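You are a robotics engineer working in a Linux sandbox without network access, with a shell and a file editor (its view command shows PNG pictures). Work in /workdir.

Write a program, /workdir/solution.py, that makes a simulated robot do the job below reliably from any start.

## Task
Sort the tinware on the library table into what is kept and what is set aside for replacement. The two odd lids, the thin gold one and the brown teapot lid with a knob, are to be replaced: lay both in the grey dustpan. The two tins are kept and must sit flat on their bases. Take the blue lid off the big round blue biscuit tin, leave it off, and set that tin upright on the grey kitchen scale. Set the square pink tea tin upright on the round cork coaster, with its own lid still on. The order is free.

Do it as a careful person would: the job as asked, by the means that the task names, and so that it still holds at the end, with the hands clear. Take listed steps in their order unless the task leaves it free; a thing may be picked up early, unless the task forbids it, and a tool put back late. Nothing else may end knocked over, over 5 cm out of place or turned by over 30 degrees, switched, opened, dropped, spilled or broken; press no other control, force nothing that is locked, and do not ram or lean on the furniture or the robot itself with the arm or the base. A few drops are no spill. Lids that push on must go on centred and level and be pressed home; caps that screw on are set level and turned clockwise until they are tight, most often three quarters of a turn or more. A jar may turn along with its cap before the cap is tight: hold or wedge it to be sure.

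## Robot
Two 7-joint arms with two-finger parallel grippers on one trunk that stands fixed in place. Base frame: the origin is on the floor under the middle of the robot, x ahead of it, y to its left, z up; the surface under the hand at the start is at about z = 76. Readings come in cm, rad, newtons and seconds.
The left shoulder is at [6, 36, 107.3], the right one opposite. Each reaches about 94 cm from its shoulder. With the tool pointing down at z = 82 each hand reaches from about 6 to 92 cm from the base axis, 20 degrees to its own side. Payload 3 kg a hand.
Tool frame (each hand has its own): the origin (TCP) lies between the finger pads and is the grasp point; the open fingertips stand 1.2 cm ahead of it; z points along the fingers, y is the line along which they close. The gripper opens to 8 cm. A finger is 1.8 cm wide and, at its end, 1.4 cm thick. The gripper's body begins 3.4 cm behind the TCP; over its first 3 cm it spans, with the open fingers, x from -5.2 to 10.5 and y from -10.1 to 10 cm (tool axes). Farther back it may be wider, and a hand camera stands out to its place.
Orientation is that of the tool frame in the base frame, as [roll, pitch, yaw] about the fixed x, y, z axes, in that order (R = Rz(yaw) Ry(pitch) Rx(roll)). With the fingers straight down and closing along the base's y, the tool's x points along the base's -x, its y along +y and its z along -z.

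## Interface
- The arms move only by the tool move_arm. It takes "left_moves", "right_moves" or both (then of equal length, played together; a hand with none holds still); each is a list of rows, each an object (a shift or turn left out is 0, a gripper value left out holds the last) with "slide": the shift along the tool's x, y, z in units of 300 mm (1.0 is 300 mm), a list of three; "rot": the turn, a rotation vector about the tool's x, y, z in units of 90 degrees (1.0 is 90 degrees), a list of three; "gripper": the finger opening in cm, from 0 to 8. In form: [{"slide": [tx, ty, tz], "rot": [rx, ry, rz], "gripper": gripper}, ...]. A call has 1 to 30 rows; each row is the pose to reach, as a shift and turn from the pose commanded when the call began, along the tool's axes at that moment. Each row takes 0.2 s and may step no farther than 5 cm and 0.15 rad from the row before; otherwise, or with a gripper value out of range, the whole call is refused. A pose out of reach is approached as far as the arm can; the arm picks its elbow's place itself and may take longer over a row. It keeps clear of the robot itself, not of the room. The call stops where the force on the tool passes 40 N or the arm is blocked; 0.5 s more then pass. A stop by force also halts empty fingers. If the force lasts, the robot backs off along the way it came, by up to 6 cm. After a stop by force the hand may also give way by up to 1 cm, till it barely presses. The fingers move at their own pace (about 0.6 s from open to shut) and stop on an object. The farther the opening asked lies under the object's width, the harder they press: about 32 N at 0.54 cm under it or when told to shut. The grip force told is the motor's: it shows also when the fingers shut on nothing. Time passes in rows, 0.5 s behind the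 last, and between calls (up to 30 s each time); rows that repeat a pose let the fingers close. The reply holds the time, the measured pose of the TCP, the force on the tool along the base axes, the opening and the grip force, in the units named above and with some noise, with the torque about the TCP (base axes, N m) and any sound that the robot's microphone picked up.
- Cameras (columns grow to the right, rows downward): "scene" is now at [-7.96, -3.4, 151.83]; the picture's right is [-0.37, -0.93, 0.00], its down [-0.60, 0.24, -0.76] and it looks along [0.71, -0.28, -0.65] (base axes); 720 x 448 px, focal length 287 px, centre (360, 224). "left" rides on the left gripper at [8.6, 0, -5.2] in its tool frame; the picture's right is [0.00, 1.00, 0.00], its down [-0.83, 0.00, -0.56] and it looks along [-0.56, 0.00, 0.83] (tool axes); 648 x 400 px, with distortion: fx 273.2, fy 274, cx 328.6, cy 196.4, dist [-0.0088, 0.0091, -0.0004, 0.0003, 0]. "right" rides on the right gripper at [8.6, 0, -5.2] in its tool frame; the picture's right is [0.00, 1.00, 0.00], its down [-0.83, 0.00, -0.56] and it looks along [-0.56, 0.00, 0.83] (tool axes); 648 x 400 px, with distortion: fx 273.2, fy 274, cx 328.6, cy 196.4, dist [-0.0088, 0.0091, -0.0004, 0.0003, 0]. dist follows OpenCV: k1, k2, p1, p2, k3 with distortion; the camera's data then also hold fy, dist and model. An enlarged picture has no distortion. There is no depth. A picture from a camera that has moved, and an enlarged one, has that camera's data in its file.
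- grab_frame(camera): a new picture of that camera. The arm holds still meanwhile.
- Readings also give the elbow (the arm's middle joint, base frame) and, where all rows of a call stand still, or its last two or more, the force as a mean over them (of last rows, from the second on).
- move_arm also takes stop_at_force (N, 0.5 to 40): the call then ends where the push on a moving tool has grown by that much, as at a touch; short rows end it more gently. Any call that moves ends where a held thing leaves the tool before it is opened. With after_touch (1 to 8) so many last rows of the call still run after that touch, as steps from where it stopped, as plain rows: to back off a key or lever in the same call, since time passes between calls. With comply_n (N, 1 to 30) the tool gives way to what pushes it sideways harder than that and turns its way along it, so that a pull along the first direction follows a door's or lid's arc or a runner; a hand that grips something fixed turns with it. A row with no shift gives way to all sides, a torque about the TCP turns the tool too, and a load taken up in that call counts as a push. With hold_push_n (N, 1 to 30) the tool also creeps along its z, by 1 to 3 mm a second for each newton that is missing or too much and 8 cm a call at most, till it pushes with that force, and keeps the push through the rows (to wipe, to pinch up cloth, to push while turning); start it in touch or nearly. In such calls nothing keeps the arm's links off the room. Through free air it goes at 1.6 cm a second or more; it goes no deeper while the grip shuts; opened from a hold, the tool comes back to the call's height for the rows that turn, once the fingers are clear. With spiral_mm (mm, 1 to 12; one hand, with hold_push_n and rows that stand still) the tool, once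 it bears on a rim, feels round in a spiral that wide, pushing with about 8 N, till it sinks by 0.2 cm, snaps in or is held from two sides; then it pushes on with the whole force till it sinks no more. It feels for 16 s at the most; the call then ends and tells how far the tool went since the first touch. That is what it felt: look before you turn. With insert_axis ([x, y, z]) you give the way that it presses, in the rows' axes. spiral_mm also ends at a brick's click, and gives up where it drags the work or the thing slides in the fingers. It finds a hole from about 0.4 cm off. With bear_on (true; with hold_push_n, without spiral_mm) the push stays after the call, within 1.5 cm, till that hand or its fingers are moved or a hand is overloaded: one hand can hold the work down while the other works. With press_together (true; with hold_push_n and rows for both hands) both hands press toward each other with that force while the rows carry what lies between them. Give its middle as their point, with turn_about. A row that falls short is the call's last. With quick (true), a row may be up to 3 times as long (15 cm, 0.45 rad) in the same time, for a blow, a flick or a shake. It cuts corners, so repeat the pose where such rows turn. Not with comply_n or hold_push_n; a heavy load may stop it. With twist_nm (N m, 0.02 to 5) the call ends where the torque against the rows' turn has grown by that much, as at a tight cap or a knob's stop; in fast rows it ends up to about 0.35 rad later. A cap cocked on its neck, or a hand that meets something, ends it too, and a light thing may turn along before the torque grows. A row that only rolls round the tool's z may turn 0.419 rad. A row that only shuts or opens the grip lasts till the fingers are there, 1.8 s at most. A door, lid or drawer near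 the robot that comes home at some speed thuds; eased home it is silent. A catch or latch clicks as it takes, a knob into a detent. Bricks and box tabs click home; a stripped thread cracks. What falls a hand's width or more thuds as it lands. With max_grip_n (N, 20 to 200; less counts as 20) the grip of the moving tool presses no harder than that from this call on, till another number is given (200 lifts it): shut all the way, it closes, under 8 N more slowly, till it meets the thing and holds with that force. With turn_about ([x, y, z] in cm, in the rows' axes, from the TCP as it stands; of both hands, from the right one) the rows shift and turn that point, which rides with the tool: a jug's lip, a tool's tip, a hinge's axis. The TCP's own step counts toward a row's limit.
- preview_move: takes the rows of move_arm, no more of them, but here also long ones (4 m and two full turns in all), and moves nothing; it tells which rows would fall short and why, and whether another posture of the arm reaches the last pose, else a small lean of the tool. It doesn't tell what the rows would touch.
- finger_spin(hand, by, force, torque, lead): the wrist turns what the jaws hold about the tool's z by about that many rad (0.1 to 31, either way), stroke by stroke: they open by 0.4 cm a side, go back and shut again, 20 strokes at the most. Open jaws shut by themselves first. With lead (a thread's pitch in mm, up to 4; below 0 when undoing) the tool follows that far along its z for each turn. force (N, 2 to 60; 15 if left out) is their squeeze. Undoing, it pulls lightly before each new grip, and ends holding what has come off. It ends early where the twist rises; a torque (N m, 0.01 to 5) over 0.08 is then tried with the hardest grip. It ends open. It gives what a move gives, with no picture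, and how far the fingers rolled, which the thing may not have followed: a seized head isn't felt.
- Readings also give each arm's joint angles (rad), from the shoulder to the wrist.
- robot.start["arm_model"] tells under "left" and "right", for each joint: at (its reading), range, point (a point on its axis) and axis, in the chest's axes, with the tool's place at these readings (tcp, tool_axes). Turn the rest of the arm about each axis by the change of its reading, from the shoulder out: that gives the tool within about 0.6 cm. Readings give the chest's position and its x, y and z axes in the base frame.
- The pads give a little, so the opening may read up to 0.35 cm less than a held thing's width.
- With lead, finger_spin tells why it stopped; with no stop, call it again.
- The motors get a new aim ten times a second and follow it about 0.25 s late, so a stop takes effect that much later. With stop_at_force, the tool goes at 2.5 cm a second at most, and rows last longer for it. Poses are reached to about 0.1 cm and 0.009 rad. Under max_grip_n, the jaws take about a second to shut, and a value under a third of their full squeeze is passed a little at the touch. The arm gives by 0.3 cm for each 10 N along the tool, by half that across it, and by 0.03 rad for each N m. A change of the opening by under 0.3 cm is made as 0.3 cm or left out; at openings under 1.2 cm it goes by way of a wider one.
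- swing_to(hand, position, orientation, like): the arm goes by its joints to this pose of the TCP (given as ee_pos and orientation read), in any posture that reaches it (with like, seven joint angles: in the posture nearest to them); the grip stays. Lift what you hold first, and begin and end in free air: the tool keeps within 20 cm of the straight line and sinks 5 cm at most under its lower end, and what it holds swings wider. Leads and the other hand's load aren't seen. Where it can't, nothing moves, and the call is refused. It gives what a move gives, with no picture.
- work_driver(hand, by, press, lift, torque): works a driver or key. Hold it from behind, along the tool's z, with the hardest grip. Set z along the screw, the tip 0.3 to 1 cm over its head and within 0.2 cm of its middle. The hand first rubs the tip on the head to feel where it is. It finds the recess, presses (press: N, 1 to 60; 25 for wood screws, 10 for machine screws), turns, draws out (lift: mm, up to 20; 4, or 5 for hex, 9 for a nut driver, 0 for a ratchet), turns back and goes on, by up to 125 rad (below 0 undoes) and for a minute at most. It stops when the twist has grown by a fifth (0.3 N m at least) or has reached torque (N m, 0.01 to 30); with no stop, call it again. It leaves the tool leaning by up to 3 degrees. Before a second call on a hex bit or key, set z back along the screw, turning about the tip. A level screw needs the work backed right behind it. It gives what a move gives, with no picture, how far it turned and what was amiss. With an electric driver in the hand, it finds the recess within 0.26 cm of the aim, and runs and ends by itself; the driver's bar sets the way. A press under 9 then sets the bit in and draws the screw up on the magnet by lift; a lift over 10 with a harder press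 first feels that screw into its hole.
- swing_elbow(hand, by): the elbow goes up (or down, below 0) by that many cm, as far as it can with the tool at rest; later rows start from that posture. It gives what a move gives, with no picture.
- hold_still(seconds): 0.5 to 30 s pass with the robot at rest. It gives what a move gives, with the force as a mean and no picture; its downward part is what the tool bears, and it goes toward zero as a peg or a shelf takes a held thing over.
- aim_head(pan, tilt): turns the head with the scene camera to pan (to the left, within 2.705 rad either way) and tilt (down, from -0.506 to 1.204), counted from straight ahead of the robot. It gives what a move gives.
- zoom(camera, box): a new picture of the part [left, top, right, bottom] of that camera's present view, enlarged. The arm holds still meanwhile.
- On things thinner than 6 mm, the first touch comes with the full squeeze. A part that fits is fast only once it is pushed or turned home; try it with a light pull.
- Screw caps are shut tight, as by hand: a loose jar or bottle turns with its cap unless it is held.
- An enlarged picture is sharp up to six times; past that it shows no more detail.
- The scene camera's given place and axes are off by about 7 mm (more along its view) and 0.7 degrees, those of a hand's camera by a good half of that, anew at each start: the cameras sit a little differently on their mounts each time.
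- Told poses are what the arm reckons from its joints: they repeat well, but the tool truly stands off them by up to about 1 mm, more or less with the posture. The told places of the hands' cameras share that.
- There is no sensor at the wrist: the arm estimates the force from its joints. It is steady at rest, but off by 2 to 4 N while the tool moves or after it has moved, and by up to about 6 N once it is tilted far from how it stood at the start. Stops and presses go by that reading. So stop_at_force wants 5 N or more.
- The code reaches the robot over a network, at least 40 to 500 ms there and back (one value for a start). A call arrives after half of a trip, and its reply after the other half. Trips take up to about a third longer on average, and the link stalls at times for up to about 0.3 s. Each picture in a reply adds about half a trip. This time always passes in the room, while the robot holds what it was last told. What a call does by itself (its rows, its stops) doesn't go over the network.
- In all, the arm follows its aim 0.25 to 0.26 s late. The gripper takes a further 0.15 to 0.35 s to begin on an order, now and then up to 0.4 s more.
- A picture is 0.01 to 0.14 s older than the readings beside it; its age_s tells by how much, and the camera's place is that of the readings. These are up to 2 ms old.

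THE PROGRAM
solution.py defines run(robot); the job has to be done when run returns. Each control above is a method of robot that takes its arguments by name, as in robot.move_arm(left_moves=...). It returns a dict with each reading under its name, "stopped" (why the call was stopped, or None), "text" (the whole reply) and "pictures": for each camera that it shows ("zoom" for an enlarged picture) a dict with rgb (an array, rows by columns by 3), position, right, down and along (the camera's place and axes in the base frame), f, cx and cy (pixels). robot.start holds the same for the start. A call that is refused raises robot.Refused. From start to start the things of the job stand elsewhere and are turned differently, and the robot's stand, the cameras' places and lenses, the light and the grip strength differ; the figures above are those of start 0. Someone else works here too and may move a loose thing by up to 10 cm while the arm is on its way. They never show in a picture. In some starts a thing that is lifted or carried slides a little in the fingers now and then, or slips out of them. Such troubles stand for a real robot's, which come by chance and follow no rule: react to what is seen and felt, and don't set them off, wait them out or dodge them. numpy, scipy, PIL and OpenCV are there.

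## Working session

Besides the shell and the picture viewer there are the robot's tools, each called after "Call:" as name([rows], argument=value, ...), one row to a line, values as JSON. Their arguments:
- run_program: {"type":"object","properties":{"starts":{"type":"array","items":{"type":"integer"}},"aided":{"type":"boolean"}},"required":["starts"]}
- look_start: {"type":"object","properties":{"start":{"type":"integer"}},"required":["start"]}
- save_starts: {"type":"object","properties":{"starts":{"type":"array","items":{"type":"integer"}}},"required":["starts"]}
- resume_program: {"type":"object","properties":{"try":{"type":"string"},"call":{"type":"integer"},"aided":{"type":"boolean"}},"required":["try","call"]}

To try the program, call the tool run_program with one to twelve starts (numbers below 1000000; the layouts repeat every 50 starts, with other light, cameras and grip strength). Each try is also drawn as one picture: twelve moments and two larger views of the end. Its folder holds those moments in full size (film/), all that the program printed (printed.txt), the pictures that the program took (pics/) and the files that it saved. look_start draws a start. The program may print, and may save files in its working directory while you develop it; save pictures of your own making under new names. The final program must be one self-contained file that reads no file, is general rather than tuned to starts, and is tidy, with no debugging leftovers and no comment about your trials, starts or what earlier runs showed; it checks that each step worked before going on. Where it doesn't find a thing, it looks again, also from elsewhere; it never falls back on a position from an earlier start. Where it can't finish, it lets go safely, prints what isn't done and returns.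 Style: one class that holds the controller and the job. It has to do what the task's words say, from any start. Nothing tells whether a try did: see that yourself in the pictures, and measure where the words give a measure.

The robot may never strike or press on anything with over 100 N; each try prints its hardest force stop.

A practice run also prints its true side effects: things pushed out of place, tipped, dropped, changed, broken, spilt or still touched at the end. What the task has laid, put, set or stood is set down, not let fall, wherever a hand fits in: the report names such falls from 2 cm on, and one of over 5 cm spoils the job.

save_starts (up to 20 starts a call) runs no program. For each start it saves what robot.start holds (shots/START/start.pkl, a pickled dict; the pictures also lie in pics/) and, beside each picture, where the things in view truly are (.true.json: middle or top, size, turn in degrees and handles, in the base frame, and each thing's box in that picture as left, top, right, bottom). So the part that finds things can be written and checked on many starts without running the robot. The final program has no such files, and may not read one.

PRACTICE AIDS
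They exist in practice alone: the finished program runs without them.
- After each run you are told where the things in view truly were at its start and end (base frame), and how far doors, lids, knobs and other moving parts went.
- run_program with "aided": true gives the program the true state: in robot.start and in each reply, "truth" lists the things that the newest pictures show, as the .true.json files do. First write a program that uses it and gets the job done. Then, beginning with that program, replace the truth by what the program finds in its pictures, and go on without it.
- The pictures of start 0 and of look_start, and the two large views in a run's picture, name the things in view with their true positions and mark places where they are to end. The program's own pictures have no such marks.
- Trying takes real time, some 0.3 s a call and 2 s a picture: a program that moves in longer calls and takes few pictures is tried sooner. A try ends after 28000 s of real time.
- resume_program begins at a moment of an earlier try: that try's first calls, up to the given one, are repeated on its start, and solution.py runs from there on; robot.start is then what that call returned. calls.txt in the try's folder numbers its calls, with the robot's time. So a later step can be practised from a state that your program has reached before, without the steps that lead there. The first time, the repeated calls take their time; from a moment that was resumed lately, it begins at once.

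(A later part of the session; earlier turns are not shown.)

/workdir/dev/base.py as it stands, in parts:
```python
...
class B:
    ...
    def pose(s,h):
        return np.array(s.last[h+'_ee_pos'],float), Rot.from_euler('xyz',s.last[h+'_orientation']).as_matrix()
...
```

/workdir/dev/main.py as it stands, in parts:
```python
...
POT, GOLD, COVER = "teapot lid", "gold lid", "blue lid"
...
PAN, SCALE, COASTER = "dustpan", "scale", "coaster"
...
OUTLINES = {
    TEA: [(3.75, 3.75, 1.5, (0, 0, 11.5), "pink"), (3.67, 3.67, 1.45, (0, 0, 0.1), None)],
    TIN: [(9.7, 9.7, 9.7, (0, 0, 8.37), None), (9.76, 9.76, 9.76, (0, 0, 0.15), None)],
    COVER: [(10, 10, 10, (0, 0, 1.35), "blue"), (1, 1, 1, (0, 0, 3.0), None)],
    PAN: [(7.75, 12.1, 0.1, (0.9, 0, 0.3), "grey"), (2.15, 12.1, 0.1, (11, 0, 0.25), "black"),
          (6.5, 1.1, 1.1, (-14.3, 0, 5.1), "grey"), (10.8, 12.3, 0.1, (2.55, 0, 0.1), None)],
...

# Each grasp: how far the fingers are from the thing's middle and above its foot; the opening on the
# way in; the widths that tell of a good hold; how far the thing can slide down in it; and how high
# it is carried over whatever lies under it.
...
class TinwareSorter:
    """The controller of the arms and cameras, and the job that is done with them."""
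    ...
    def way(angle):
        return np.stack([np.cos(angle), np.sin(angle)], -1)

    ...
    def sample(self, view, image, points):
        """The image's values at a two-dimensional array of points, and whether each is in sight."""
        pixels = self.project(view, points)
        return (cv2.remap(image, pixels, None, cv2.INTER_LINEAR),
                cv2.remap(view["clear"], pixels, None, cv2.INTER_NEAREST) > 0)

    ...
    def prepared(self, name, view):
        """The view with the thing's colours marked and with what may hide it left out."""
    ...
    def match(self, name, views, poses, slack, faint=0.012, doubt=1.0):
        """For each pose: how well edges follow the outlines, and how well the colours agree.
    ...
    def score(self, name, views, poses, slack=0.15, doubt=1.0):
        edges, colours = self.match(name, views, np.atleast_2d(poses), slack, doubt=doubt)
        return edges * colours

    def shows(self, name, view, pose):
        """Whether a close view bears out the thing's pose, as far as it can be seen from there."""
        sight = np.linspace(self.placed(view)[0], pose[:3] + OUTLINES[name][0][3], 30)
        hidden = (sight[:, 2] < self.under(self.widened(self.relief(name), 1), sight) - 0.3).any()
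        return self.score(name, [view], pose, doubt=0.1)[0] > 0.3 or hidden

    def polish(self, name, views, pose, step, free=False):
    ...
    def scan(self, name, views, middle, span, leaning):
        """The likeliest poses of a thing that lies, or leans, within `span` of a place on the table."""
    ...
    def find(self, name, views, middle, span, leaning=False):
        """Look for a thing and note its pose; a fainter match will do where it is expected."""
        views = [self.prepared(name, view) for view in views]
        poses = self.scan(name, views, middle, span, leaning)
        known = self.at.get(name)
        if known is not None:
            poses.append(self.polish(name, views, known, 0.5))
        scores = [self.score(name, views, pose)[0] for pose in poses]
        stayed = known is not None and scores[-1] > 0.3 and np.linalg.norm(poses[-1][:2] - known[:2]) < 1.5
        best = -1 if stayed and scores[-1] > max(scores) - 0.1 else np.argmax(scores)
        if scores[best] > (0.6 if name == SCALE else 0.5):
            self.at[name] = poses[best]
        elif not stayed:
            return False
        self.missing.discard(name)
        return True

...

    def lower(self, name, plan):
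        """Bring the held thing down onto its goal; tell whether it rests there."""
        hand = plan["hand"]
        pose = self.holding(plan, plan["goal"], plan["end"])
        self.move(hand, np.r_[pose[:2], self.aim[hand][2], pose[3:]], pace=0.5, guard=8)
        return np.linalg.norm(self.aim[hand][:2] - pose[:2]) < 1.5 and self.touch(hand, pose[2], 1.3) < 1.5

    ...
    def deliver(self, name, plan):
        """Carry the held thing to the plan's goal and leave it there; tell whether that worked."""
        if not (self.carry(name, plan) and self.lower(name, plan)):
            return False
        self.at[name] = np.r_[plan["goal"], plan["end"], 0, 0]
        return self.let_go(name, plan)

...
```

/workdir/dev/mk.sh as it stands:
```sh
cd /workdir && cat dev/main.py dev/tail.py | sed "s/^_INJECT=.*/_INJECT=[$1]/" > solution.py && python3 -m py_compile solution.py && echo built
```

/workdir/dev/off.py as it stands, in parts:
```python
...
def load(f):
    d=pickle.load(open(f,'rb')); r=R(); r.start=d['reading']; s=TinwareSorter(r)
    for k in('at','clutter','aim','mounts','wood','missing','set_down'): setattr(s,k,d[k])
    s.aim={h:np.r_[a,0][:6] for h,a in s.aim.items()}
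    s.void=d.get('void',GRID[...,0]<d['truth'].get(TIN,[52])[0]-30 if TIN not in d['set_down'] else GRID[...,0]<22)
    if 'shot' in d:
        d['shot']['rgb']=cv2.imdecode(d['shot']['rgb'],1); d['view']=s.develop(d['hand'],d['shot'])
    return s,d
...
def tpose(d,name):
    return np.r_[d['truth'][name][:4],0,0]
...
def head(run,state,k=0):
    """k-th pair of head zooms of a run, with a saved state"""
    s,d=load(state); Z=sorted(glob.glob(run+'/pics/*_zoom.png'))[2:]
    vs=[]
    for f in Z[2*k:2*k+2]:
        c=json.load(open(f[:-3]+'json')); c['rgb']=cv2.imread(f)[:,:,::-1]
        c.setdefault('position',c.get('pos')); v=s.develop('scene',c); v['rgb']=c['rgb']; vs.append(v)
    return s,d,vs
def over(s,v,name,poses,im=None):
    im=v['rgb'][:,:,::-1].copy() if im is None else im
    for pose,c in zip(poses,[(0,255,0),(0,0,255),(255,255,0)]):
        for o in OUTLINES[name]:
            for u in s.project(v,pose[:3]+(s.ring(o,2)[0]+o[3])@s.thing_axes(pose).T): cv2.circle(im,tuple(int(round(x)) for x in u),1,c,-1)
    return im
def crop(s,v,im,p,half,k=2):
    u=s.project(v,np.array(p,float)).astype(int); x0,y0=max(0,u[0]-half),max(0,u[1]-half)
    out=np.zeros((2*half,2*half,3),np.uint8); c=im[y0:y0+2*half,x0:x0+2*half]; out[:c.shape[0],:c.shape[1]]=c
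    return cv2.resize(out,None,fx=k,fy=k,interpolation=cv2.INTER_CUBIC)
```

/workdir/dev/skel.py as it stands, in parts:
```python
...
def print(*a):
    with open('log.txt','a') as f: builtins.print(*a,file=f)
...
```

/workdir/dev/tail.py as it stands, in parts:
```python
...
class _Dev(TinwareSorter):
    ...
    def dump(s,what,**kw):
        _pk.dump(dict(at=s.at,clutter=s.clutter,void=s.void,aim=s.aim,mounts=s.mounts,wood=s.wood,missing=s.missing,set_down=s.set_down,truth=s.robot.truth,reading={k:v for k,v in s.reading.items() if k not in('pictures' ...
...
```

View /tmp/a.png

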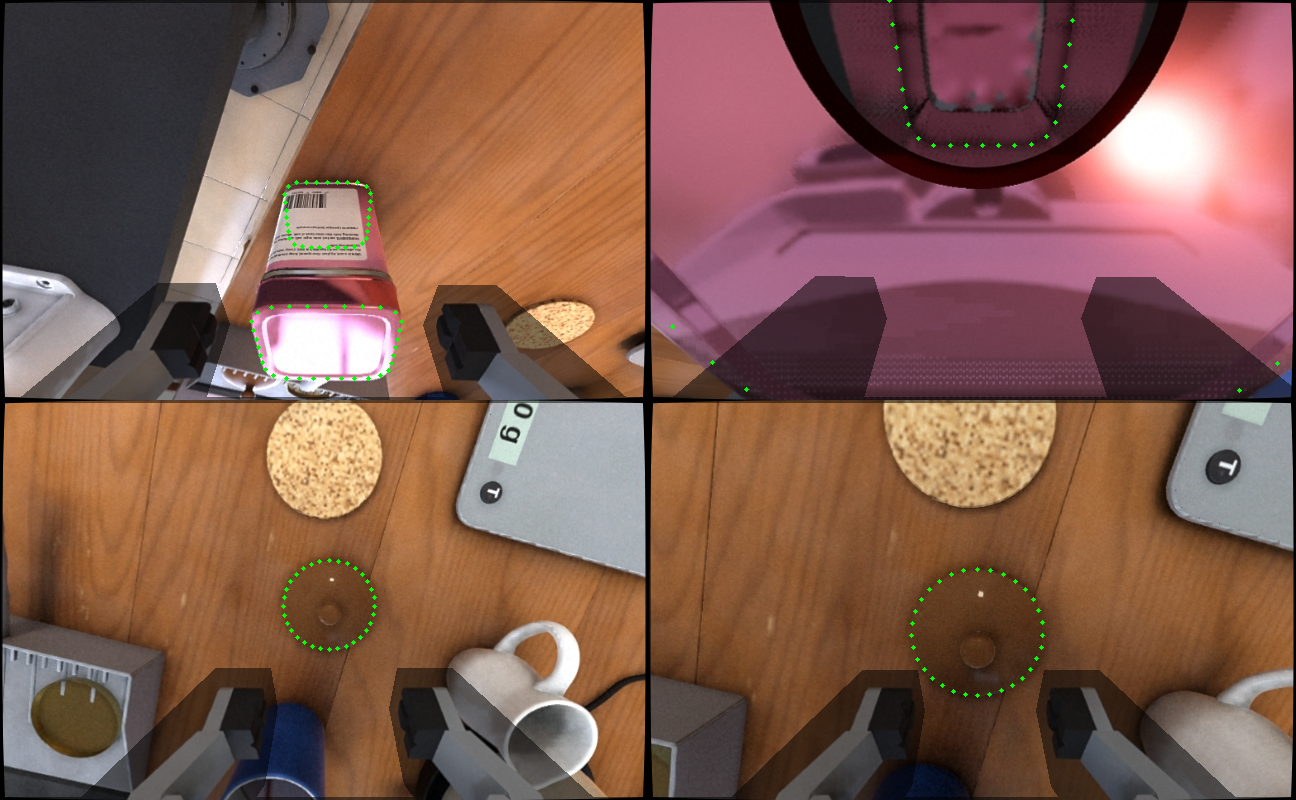

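```bash
cd /workdir && cat > /tmp/st.py <<'EOF'
import glob,re,numpy as np
first={}
for f in sorted(glob.glob('runs/0[23][0-9]_*/log.txt')):
    l=[x for x in open(f) if x.startswith('survey')]
    if not l: continue
    for n,v in re.findall(r'([a-z]+(?: [a-z]+)?) (\d\.\d\d)',l[0].split(' ',4)[4]): first.setdefault(n,[]).append((float(v),f[5:-8]))
for n,v in first.items(): print(n,len(v),sorted(v)[:5])
EOF
python3 /tmp/st.py
cat > dev/potviews.py <<'EOF'
import sys; sys.path.insert(0,'/workdir/dev')
from off import *
import main
rows=[]
for f in sorted(glob.glob('/workdir/runs/0[23][0-9]_*/view_*.pkl')):
    d=pickle.load(open(f,'rb'))
    if d['tag']!='approach teapot lid' or POT not in d['truth']: continue
    t=d['truth'][POT]
    if t[4] or abs(t[2]-76)>0.1: continue
    rows.append(f)
print(len(rows)); json.dump(rows,open('/tmp/potviews.json','w'))
EOF
python3 dev/potviews.py
```

```text
tea tin 76 [(0.84, '025_start107'), (0.85, '022_start15'), (0.85, '022_start17'), (0.85, '023_start51'), (0.85, '023_start56')]
biscuit tin 76 [(0.82, '028_start155'), (0.83, '021_start2'), (0.83, '021_start5'), (0.83, '025_start52'), (0.83, '025_start55')]
blue lid 76 [(0.88, '021_start2'), (0.88, '022_start15'), (0.88, '023_start54'), (0.88, '023_start62'), (0.88, '023_start63')]
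dustpan 76 [(0.66, '021_start14'), (0.66, '025_start64'), (0.66, '032_start257'), (0.66, '032_start264'), (0.67, '027_start164')]
scale 76 [(0.77, '022_start12'), (0.77, '025_start111'), (0.77, '029_start208'), (0.78, '021_start2'), (0.78, '021_start8')]
gold lid 76 [(0.86, '023_start57'), (0.86, '023_start65'), (0.86, '025_start55'), (0.88, '022_start12'), (0.88, '023_start69')]
teapot lid 77 [(0.0, '023_start53'), (0.5, '029_start212'), (0.51, '025_start60'), (0.54, '023_start62'), (0.56, '022_start12')]
coaster 78 [(0.0, '022_start12'), (0.0, '025_start111'), (0.65, '021_start9'), (0.65, '025_start59'), (0.65, '032_start259')]
323
```

```bash
cd /workdir && cat > dev/potvar.py <<'EOF'
import sys; sys.path.insert(0,'/workdir/dev')
from off import *
import main
RIM=(4.3,4.3,4.3,(0,0,0.9),"brown")
VAR={'base':[RIM],'knob3.4':[RIM,(0.95,0.95,0.95,(0,0,3.4),None)],'knob3.2':[RIM,(1,1,1,(0,0,3.2),None)],'knob3.6':[RIM,(0.9,0.9,0.9,(0,0,3.6),None)]}
files=json.load(open('/tmp/potviews.json'))
res={}
for f in files[int(sys.argv[1])::int(sys.argv[2])]:
    s,d=load(f); v=s.prepared(POT,d['view']); p=tpose(d,POT)
    g=np.stack(np.meshgrid(*[np.arange(-0.3,0.31,0.1)]*2),-1).reshape(-1,2); near=p+np.c_[g,np.zeros((len(g),4))]
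    g=np.stack(np.meshgrid(*[np.arange(-10,10.1,0.5)]*2),-1).reshape(-1,2); g=g[np.hypot(*g.T)>1.5]; far=p+np.c_[g,np.zeros((len(g),4))]
    for k,o in VAR.items():
        main.OUTLINES[POT]=o
        for faint in (0.012,0.004):
            a=np.prod(s.match(POT,[v],near,0.15,faint,0.1),0).max(); b=np.prod(s.match(POT,[v],far,0.15,faint,0.1),0)
            res.setdefault((k,faint),[]).append((a,np.percentile(b,99),b.max()))
    main.OUTLINES[POT]=[RIM]
pickle.dump((files[int(sys.argv[1])::int(sys.argv[2])],res),open('/tmp/potvar%s.pkl'%sys.argv[1],'wb'))
EOF
(OMP_NUM_THREADS=1 python3 dev/potvar.py 0 2 & OMP_NUM_THREADS=1 python3 dev/potvar.py 1 2; wait) ; python3 - <<'EOF'
import pickle,numpy as np
A=[pickle.load(open('/tmp/potvar%d.pkl'%i,'rb')) for i in (0,1)]
F=A[0][0]+A[1][0]
for k in A[0][1]:
    r=np.array(A[0][1][k]+A[1][1][k])
    print(k,'true pct1,3,10,50',np.percentile(r[:,0],[1,3,10,50]).round(2),'false99 pct50,90',np.percentile(r[:,1],[50,90]).round(2),'falsemax 50,90',np.percentile(r[:,2],[50,90]).round(2),'margin 1,3,10',np.percentile(r[:,0]-r[:,2],[1,3,10]).round(2))
r=np.array(A[0][1]['base',0.012]+A[1][1]['base',0.012])
for i in np.argsort(r[:,0])[:12]: print(F[i][14:],r[i].round(2))
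EOF
```

```text
('base', 0.012) true pct1,3,10,50 [0.14 0.34 0.46 0.58] false99 pct50,90 [0.19 0.26] falsemax 50,90 [0.28 0.4 ] margin 1,3,10 [-0.3   0.01  0.13]
('base', 0.004) true pct1,3,10,50 [0.15 0.36 0.49 0.63] false99 pct50,90 [0.22 0.3 ] falsemax 50,90 [0.32 0.43] margin 1,3,10 [-0.35 -0.    0.15]
('knob3.4', 0.012) true pct1,3,10,50 [0.11 0.31 0.42 0.55] false99 pct50,90 [0.16 0.24] falsemax 50,90 [0.24 0.35] margin 1,3,10 [-0.33 -0.02  0.12]
('knob3.4', 0.004) true pct1,3,10,50 [0.11 0.32 0.45 0.59] false99 pct50,90 [0.18 0.27] falsemax 50,90 [0.27 0.37] margin 1,3,10 [-0.33 -0.03  0.11]
('knob3.2', 0.012) true pct1,3,10,50 [0.1  0.29 0.42 0.53] false99 pct50,90 [0.16 0.24] falsemax 50,90 [0.24 0.34] margin 1,3,10 [-0.32 -0.02  0.11]
('knob3.2', 0.004) true pct1,3,10,50 [0.11 0.31 0.44 0.58] false99 pct50,90 [0.18 0.27] falsemax 50,90 [0.27 0.37] margin 1,3,10 [-0.33 -0.04  0.11]
('knob3.6', 0.012) true pct1,3,10,50 [0.12 0.32 0.42 0.54] false99 pct50,90 [0.16 0.24] falsemax 50,90 [0.24 0.35] margin 1,3,10 [-0.33 -0.03  0.12]
('knob3.6', 0.004) true pct1,3,10,50 [0.13 0.33 0.46 0.59] false99 pct50,90 [0.18 0.27] falsemax 50,90 [0.27 0.38] margin 1,3,10 [-0.33 -0.04  0.1 ]
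026_start105/view_184.pkl [0.   0.19 0.3 ]
026_start105/view_155.pkl [0.   0.17 0.44]
026_start105/view_198.pkl [0.   0.15 0.42]
028_start155/view_087.pkl [0.13 0.26 0.58]
028_start158/view_113.pkl [0.19 0.26 0.42]
026_start105/view_170.pkl [0.21 0.31 0.41]
025_start117/view_061.pkl [0.22 0.46 0.52]
025_start55/view_071.pkl [0.3  0.2  0.28]
032_start252/view_052.pkl [0.31 0.15 0.28]
032_start259/view_052.pkl [0.33 0.21 0.36]
021_start2/view_056.pkl [0.34 0.13 0.23]
026_start105/view_152.pkl [0.34 0.25 0.34]
```

```bash
cd /workdir && cat > dev/potvar2.py <<'EOF'
import sys; sys.path.insert(0,'/workdir/dev')
from off import *
import main
def step(s,views,poses,a,b,k):
    ring=s.ring(OUTLINES[POT][0],2)[0]; tot=n=0
    for v in views:
        i,si=s.sample(v,v['tone'],poses[:,None,:3]+a*ring+[0,0,0.9]); o,so=s.sample(v,v['tone'],poses[:,None,:3]+b*ring+[0,0,0.9])
        seen=si&so; tot+=(seen*np.tanh((o-i)[...,2]/k)).sum(1); n+=seen.sum(1)
    return tot/(n+8)
def scores(s,views,poses):
    out={}
    base=s.score(POT,views,poses,0.15,0.1 if len(views)==1 else 1); out['base']=base
    for sg in (1.2,2.0):
        out['sm%.1f'%sg]=s.score(POT,[v['sm'][sg] for v in views],poses,0.15,0.1 if len(views)==1 else 1)
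    col=s.match(POT,views,poses,0.15)[1]
    for a,b,k in((0.9,1.1,0.08),(0.94,1.08,0.05)):
        st=step(s,views,poses,a,b,k)*col; out['step',a]=st; out['mix',a]=(st+base)/2
    return out
def prep(s,v):
    v=s.prepared(POT,v); v['sm']={sg:dict(v,tone=cv2.GaussianBlur(v['tone'],(0,0),sg),edges={}) for sg in(1.2,2.0)}; return v
def grid(p,span,st,hole=0):
    g=np.stack(np.meshgrid(*[np.arange(-span,span+0.01,st)]*2),-1).reshape(-1,2); g=g[np.hypot(*g.T)>=hole]; return p+np.c_[g,np.zeros((len(g),4))]
res={}; F=[]
if sys.argv[1]=='hand':
    for f in json.load(open('/tmp/potviews.json')):
        s,d=load(f); v=[prep(s,d['view'])]; p=tpose(d,POT); F.append(f)
        A=scores(s,v,grid(p,0.3,0.1)); B=scores(s,v,grid(p,10,0.5,1.5))
        for k in A: res.setdefault(k,[]).append((A[k].max(),np.percentile(B[k],99),B[k].max()))
else:
    for run in sorted(glob.glob('/workdir/runs/0[23][0-9]_*')):
        P=sorted(glob.glob(run+'/plan_*.pkl'))
        if not P or len(glob.glob(run+'/pics/*_zoom.png'))<4: continue
        try: s,d,vs=head(run,P[0])
        except Exception as e: print(run,e); continue
        if POT not in d['truth']: continue
        v=[prep(s,x) for x in vs]; p=tpose(d,POT); F.append(run)
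        G=grid(p,30,0.5,1.5); G=G[G[:,0]>24]
        A=scores(s,v,grid(p,0.3,0.1)); B=scores(s,v,G)
        for k in A: res.setdefault(k,[]).append((A[k].max(),np.percentile(B[k],99),B[k].max()))
pickle.dump((F,res),open('/tmp/pv_%s.pkl'%sys.argv[1],'wb'))
o=np.argsort(np.array(res['base'])[:,0])
print(sys.argv[1],len(F))
for k in res:
    r=np.array(res[k]); print(k,'true 3,10,50',np.percentile(r[:,0],[3,10,50]).round(2),'f99',np.percentile(r[:,1],[50,90]).round(2),'fmax',np.percentile(r[:,2],[50,90,100]).round(2),'margin 3,10,50',np.percentile(r[:,0]-r[:,2],[3,10,50]).round(2),'| low',r[o[7:14] if sys.argv[1]=='hand' else o[:7],0].round(2))
print([F[i][14:] for i in o[:7]])
EOF
(OMP_NUM_THREADS=1 python3 dev/potvar2.py hand > /tmp/h1.txt 2>&1 & OMP_NUM_THREADS=1 python3 dev/potvar2.py head > /tmp/h2.txt 2>&1; wait); cat /tmp/h1.txt /tmp/h2.txt
```

```text
hand 323
base true 3,10,50 [0.34 0.46 0.58] f99 [0.19 0.27] fmax [0.28 0.4  0.58] margin 3,10,50 [0.01 0.13 0.29] | low [0.3  0.31 0.33 0.34 0.34 0.37 0.37]
sm1.2 true 3,10,50 [0.38 0.48 0.6 ] f99 [0.21 0.27] fmax [0.3  0.41 0.62] margin 3,10,50 [0.01 0.14 0.29] | low [0.34 0.4  0.37 0.39 0.36 0.46 0.41]
sm2.0 true 3,10,50 [0.39 0.49 0.59] f99 [0.22 0.28] fmax [0.32 0.41 0.63] margin 3,10,50 [-0.    0.13  0.27] | low [0.35 0.47 0.39 0.42 0.37 0.51 0.42]
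('step', 0.9) true 3,10,50 [0.16 0.31 0.58] f99 [0.48 0.56] fmax [0.64 0.77 0.85] margin 3,10,50 [-0.46 -0.34 -0.09] | low [0.15 0.53 0.39 0.68 0.35 0.57 0.55]
('mix', 0.9) true 3,10,50 [0.27 0.36 0.53] f99 [0.28 0.33] fmax [0.4  0.49 0.6 ] margin 3,10,50 [-0.13 -0.06  0.12] | low [0.18 0.41 0.32 0.51 0.32 0.43 0.46]
('step', 0.94) true 3,10,50 [0.25 0.37 0.63] f99 [0.47 0.54] fmax [0.63 0.75 0.84] margin 3,10,50 [-0.35 -0.26 -0.01] | low [0.3  0.53 0.43 0.72 0.41 0.6  0.53]
('mix', 0.94) true 3,10,50 [0.27 0.39 0.55] f99 [0.27 0.32] fmax [0.39 0.47 0.6 ] margin 3,10,50 [-0.09 -0.    0.16] | low [0.24 0.4  0.33 0.51 0.3  0.45 0.45]
['026_start105/view_184.pkl', '026_start105/view_155.pkl', '026_start105/view_198.pkl', '028_start155/view_087.pkl', '028_start158/view_113.pkl', '026_start105/view_170.pkl', '025_start117/view_061.pkl']
head 54
base true 3,10,50 [0.55 0.61 0.68] f99 [0.21 0.23] fmax [0.5  0.56 0.58] margin 3,10,50 [0.07 0.1  0.16] | low [0.49 0.54 0.56 0.58 0.59 0.61 0.61]
sm1.2 true 3,10,50 [0.54 0.56 0.64] f99 [0.22 0.24] fmax [0.53 0.59 0.62] margin 3,10,50 [-0.01  0.02  0.07] | low [0.47 0.53 0.55 0.55 0.55 0.56 0.58]
sm2.0 true 3,10,50 [0.48 0.51 0.56] f99 [0.24 0.25] fmax [0.55 0.6  0.64] margin 3,10,50 [-0.08 -0.06 -0.  ] | low [0.43 0.48 0.5  0.51 0.49 0.48 0.53]
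('step', 0.9) true 3,10,50 [0.12 0.14 0.36] f99 [0.59 0.63] fmax [0.8  0.82 0.85] margin 3,10,50 [-0.68 -0.66 -0.44] | low [0.57 0.16 0.31 0.31 0.24 0.41 0.12]
('mix', 0.9) true 3,10,50 [0.35 0.38 0.47] f99 [0.36 0.39] fmax [0.55 0.61 0.62] margin 3,10,50 [-0.23 -0.19 -0.09] | low [0.5  0.32 0.41 0.43 0.38 0.47 0.36]
('step', 0.94) true 3,10,50 [0.23 0.3  0.48] f99 [0.6  0.64] fmax [0.82 0.83 0.85] margin 3,10,50 [-0.58 -0.52 -0.34] | low [0.66 0.3  0.39 0.46 0.37 0.56 0.24]
('mix', 0.94) true 3,10,50 [0.41 0.45 0.54] f99 [0.37 0.4 ] fmax [0.56 0.61 0.64] margin 3,10,50 [-0.17 -0.12 -0.02] | low [0.53 0.4  0.46 0.51 0.44 0.56 0.42]
['029_start212', '025_start60', '025_start55', '025_start58', '028_start155', '032_start254', '029_start208']
```

```bash
cd /workdir && cat > dev/potfalse.py <<'EOF'
import sys; sys.path.insert(0,'/workdir/dev')
from off import *
F,res=pickle.load(open('/tmp/pv_head.pkl','rb')); r=np.array(res['base'])
o=np.argsort(r[:,0]-r[:,2]); ims=[]
for i in list(o[:6])+list(o[20:22]):
    run=F[i]; s,d,vs=head(run,sorted(glob.glob(run+'/plan_*.pkl'))[0]); v=[s.prepared(POT,x) for x in vs]; p=tpose(d,POT)
    g=np.stack(np.meshgrid(*[np.arange(-30,30.01,0.5)]*2),-1).reshape(-1,2); g=g[np.hypot(*g.T)>=1.5]; G=p+np.c_[g,np.zeros((len(g),4))]; G=G[G[:,0]>24]
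    sc=s.score(POT,v,G); q=G[sc.argmax()]
    found=s.scan(POT,v,(60,0),62,False)
    print(run[14:],'true %.2f'%r[i,0],'false %.2f'%sc.max(),(q-p)[:2].round(1),s.match(POT,v,q[None],0.15),'| scan',[((f-p)[:2].round(1).tolist(),round(float(s.score(POT,v,f)[0]),2)) for f in found])
    w=vs[1] if q[1]<0 else vs[0]
    ims.append(np.vstack([crop(s,w,over(s,w,POT,[q]),q[:3],40,2),crop(s,vs[1],vs[1]['rgb'][:,:,::-1],p[:3],40,2)]))
cv2.imwrite('/tmp/a.png',np.hstack(ims))
EOF
python3 dev/potfalse.py
```

```text
029_start208 true 0.61 false 0.56 [-1.5  0. ] (array([0.56201798]), array([1.])) | scan [([-0.2, 0.0], 0.61), ([32.8, 43.8], 0.28), ([31.4, 49.6], 0.31)]
032_start267 true 0.64 false 0.58 [-1.5  0.5] (array([0.57965944]), array([1.])) | scan [([0.0, 0.2], 0.65), ([0.0, 0.2], 0.65), ([32.0, 49.2], 0.28)]
025_start67 true 0.61 false 0.53 [-1.5  0. ] (array([0.53243722]), array([1.])) | scan [([-0.1, -0.2], 0.6), ([-19.8, 11.1], 0.3), ([33.5, 42.3], 0.28)]
025_start58 true 0.58 false 0.50 [-1.5  0.5] (array([0.50282442]), array([1.])) | scan [([-0.0, -0.1], 0.59), ([31.4, 8.3], 0.4), ([31.6, 49.9], 0.36)]
025_start55 true 0.56 false 0.46 [-1.5  0. ] (array([0.45970418]), array([1.])) | scan [([-0.0, -0.0], 0.56), ([38.6, 0.0], 0.41), ([38.7, 15.2], 0.38)]
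032_start254 true 0.61 false 0.51 [-1.5  0. ] (array([0.50566804]), array([1.])) | scan [([0.3, -0.2], 0.61), ([-26.0, 16.9], 0.4), ([33.9, 50.2], 0.33)]
026_start105 true 0.63 false 0.49 [-1.5  0. ] (array([0.49295212]), array([1.])) | scan [([0.0, -0.1], 0.63), ([38.9, 1.1], 0.43), ([9.3, -35.2], 0.38)]
029_start205 true 0.63 false 0.49 [-1.5  0. ] (array([0.49452289]), array([1.])) | scan [([-0.1, 0.0], 0.64), ([38.7, 1.2], 0.42), ([-0.1, 0.0], 0.64)]
```

View /tmp/a.png

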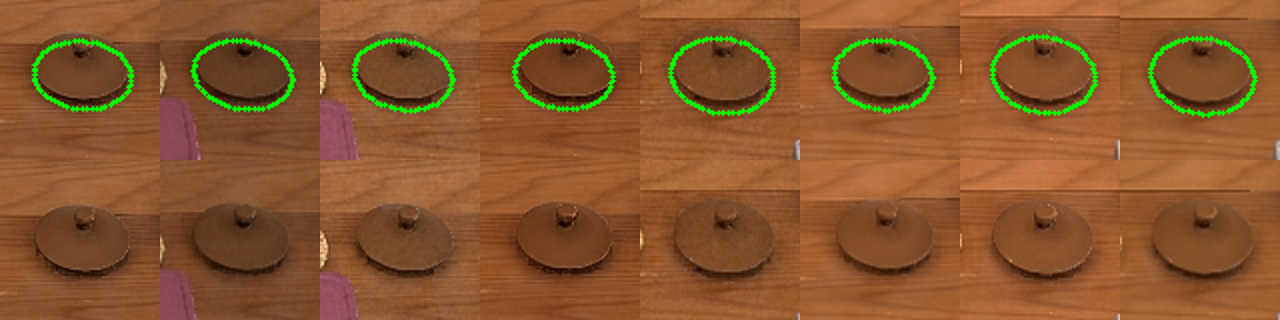

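```bash
cd /workdir && cp dev/main.py dev/main_032.py && python3 - <<'EOF'
p='dev/main.py'; s=open(p).read()
def rep(a,b):
    global s
    assert s.count(a)==1,a
    s=s.replace(a,b)
rep("""        return self.score(name, [view], pose, doubt=0.1)[0] > 0.3 or hidden
""","""        (edges,), (colours,) = self.match(name, [view], pose[None], 0.15, doubt=0.1)
        # From very near, the top fills the picture and has no edges; a glare may bleach its colour.
        filled = np.linalg.norm(sight[-1] - sight[0]) < 4 and colours > 0.9
        return edges * max(colours, 0.5) > FAINT_MATCH or filled or hidden
""")
rep("""        stayed = known is not None and scores[-1] > 0.3 and np.linalg.norm(poses[-1][:2] - known[:2]) < 1.5
""","""        least = FAINT_MATCH if name == POT else 0.3
        stayed = known is not None and scores[-1] > least and np.linalg.norm(poses[-1][:2] - known[:2]) < 1.5
""")
rep("""        if scores[best] > (0.6 if name == SCALE else 0.5):
""","""        if scores[best] > (0.5 if leaning else CLEAR_MATCH.get(name, 0.5)):
""")
rep("""
# Each grasp: how far""","""# The scores at which a thing counts as found anew, or as still in its place; brown on wood is faint.
CLEAR_MATCH = {SCALE: 0.6, POT: 0.45}
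FAINT_MATCH = 0.25

# Each grasp: how far""")
open(p,'w').write(s)
EOF
cat > dev/showstest.py <<'EOF'
import sys; sys.path.insert(0,'/workdir/dev')
from off import *
import main_032
rng=np.random.default_rng(0); res={}
for f in sorted(glob.glob('/workdir/runs/029_*/view_*.pkl')+glob.glob('/workdir/runs/032_*/view_*.pkl')):
    d=pickle.load(open(f,'rb'))
    if not d['tag'].startswith('approach'): continue
    name=d['tag'][9:]; s,d=load(f); p=s.at[name].copy(); t=d['truth'][name]
    v=s.prepared(name,d['view']); true=np.linalg.norm(p[:2]-t[:2])<0.6
    R=res.setdefault(name,{'true':[],'moved':[],'off':[]})
    old=lambda q,vv=v: main_032.TinwareSorter.shows(s,name,vv,q)
    R['true' if true else 'moved'].append((old(p),s.shows(name,v,p)))
    if true:
        for _ in range(6):
            q=p+np.r_[rng.uniform(3,10)*s.way(rng.uniform(0,6.3)),0,0,0,0]
            R['off'].append((old(q),s.shows(name,v,q)))
for n,R in res.items(): print(n,{k:(len(v),np.sum(v,0).tolist()) for k,v in R.items()})
EOF
python3 dev/showstest.py
```

```text
Traceback (most recent call last):
  File "/workdir/dev/showstest.py", line 12, in <module>
    R['true' if true else 'moved'].append((old(p),s.shows(name,v,p)))
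                                                  ~~~~~~~^^^^^^^^^^
  File "/workdir/dev/main.py", line 483, in shows
    (edges,), (colours,) = self.match(name, [view], pose[None], 0.15, doubt=0.1)
              ^^^^^^^^^^
TypeError: cannot unpack non-iterable numpy.float64 object
```

```bash
cd /workdir && python3 - <<'EOF'
p='dev/main.py'; s=open(p).read()
def rep(a,b):
    global s
    assert s.count(a)==1,a
    s=s.replace(a,b)
rep("(edges,), (colours,) = self.match(name, [view], pose[None], 0.15, doubt=0.1)","edges, colours = map(np.mean, self.match(name, [view], pose[None], 0.15, doubt=0.1))")
open(p,'w').write(s)
EOF
python3 dev/showstest.py
```

```text
gold lid {'true': (72, [72, 72]), 'moved': (0, 0.0), 'off': (432, [30, 30])}
teapot lid {'true': (79, [79, 79]), 'moved': (3, [0, 0]), 'off': (474, [7, 8])}
blue lid {'true': (72, [72, 72]), 'moved': (0, 0.0), 'off': (432, [0, 1])}
biscuit tin {'true': (75, [75, 75]), 'moved': (0, 0.0), 'off': (450, [21, 35])}
tea tin {'true': (77, [75, 77]), 'moved': (0, 0.0), 'off': (462, [10, 14])}
```

```bash
cd /workdir && python3 - <<'EOF'
p='dev/main.py'; s=open(p).read()
def rep(a,b):
    global s
    assert s.count(a)==1,a
    s=s.replace(a,b)
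rep("""# The scores at which a thing counts as found anew, or as still in its place; brown on wood is faint.
CLEAR_MATCH = {SCALE: 0.6, POT: 0.45}
FAINT_MATCH = 0.25
""","""# The scores at which a thing counts as found anew, and as still in its place; brown on wood is faint.
FOUND = {**dict.fromkeys(OUTLINES, 0.5), SCALE: 0.6, POT: 0.45}
STAYED = {**dict.fromkeys(OUTLINES, 0.3), POT: 0.25}
""")
rep("max(colours, 0.5) > FAINT_MATCH or","max(colours, 0.5) > STAYED[name] or")
rep("""        least = FAINT_MATCH if name == POT else 0.3
        stayed = known is not None and scores[-1] > least and np.linalg.norm(poses[-1][:2] - known[:2]) < 1.5
""","""        stayed = known is not None and scores[-1] > STAYED[name] and np.linalg.norm(poses[-1][:2] - known[:2]) < 1.5
""")
rep("(0.5 if leaning else CLEAR_MATCH.get(name, 0.5))","(0.5 if leaning else FOUND[name])")
open(p,'w').write(s)
EOF
python3 dev/showstest.py; awk 'length>120' dev/main.py | wc -l
python3 - <<'EOF'
# unused names / leftovers check
import ast,re
src=open('/workdir/dev/main.py').read(); tree=ast.parse(src)
names=[n.name for n in ast.walk(tree) if isinstance(n,ast.FunctionDef)]+[t.id for n in tree.body if isinstance(n,ast.Assign) for t in ast.walk(n) if isinstance(t,ast.Name) and isinstance(t.ctx,ast.Store)]
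print('used once:',[n for n in set(names) if len(re.findall(r'\b'+n+r'\b',src))<2])
for fn in ast.walk(tree):
    if isinstance(fn,ast.FunctionDef):
        st={n.id for n in ast.walk(fn) if isinstance(n,ast.Name) and isinstance(n.ctx,ast.Store)}|{a.arg for a in fn.args.args}
        ld={n.id for n in ast.walk(fn) if isinstance(n,ast.Name) and isinstance(n.ctx,ast.Load)}
        if st-ld-{'_','self'}: print(fn.name,st-ld)
print(re.findall(r'.*(?:truth|open\(|pickle|TODO|debug|print\().*',src))
print(len(src.splitlines()),'lines')
EOF
```

```text
gold lid {'true': (72, [72, 72]), 'moved': (0, 0.0), 'off': (432, [30, 30])}
teapot lid {'true': (79, [79, 79]), 'moved': (3, [0, 0]), 'off': (474, [7, 8])}
blue lid {'true': (72, [72, 72]), 'moved': (0, 0.0), 'off': (432, [0, 0])}
biscuit tin {'true': (75, [75, 75]), 'moved': (0, 0.0), 'off': (450, [21, 21])}
tea tin {'true': (77, [75, 77]), 'moved': (0, 0.0), 'off': (462, [10, 11])}
0
used once: ['__init__']
lower {'name'}
['        print("Not done: " + "; ".join(undone) if undone else "The tinware is sorted.")']
993 lines
```

```bash
cd /workdir && python3 - <<'EOF'
p='dev/main.py'; s=open(p).read()
s=s.replace("def lower(self, name, plan):","def lower(self, plan):").replace("self.lower(name, plan)","self.lower(plan)")
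open(p,'w').write(s)
EOF
grep -n "lower(" dev/main.py dev/tail.py; diff dev/main_032.py dev/main.py; cp dev/main.py solution.py && python3 -c "import solution; print('imports')" && md5sum solution.py
```

```text
dev/main.py:866:    def lower(self, plan):
dev/main.py:894:        if not (self.carry(name, plan) and self.lower(plan)):
66a67,69
> # The scores at which a thing counts as found anew, and as still in its place; brown on wood is faint.
> FOUND = {**dict.fromkeys(OUTLINES, 0.5), SCALE: 0.6, POT: 0.45}
> STAYED = {**dict.fromkeys(OUTLINES, 0.3), POT: 0.25}
480c483,486
<         return self.score(name, [view], pose, doubt=0.1)[0] > 0.3 or hidden
---
>         edges, colours = map(np.mean, self.match(name, [view], pose[None], 0.15, doubt=0.1))
>         # From very near, the top fills the picture and has no edges; a glare may bleach its colour.
>         filled = np.linalg.norm(sight[-1] - sight[0]) < 4 and colours > 0.9
>         return edges * max(colours, 0.5) > STAYED[name] or filled or hidden
530c536
<         stayed = known is not None and scores[-1] > 0.3 and np.linalg.norm(poses[-1][:2] - known[:2]) < 1.5
---
>         stayed = known is not None and scores[-1] > STAYED[name] and np.linalg.norm(poses[-1][:2] - known[:2]) < 1.5
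532c538
<         if scores[best] > (0.6 if name == SCALE else 0.5):
---
>         if scores[best] > (0.5 if leaning else FOUND[name]):
860c866
<     def lower(self, name, plan):
---
>     def lower(self, plan):
888c894
<         if not (self.carry(name, plan) and self.lower(name, plan)):
---
>         if not (self.carry(name, plan) and self.lower(plan)):
imports
50c38e56c8bc6b114e4e24fbd686592a  solution.py
```

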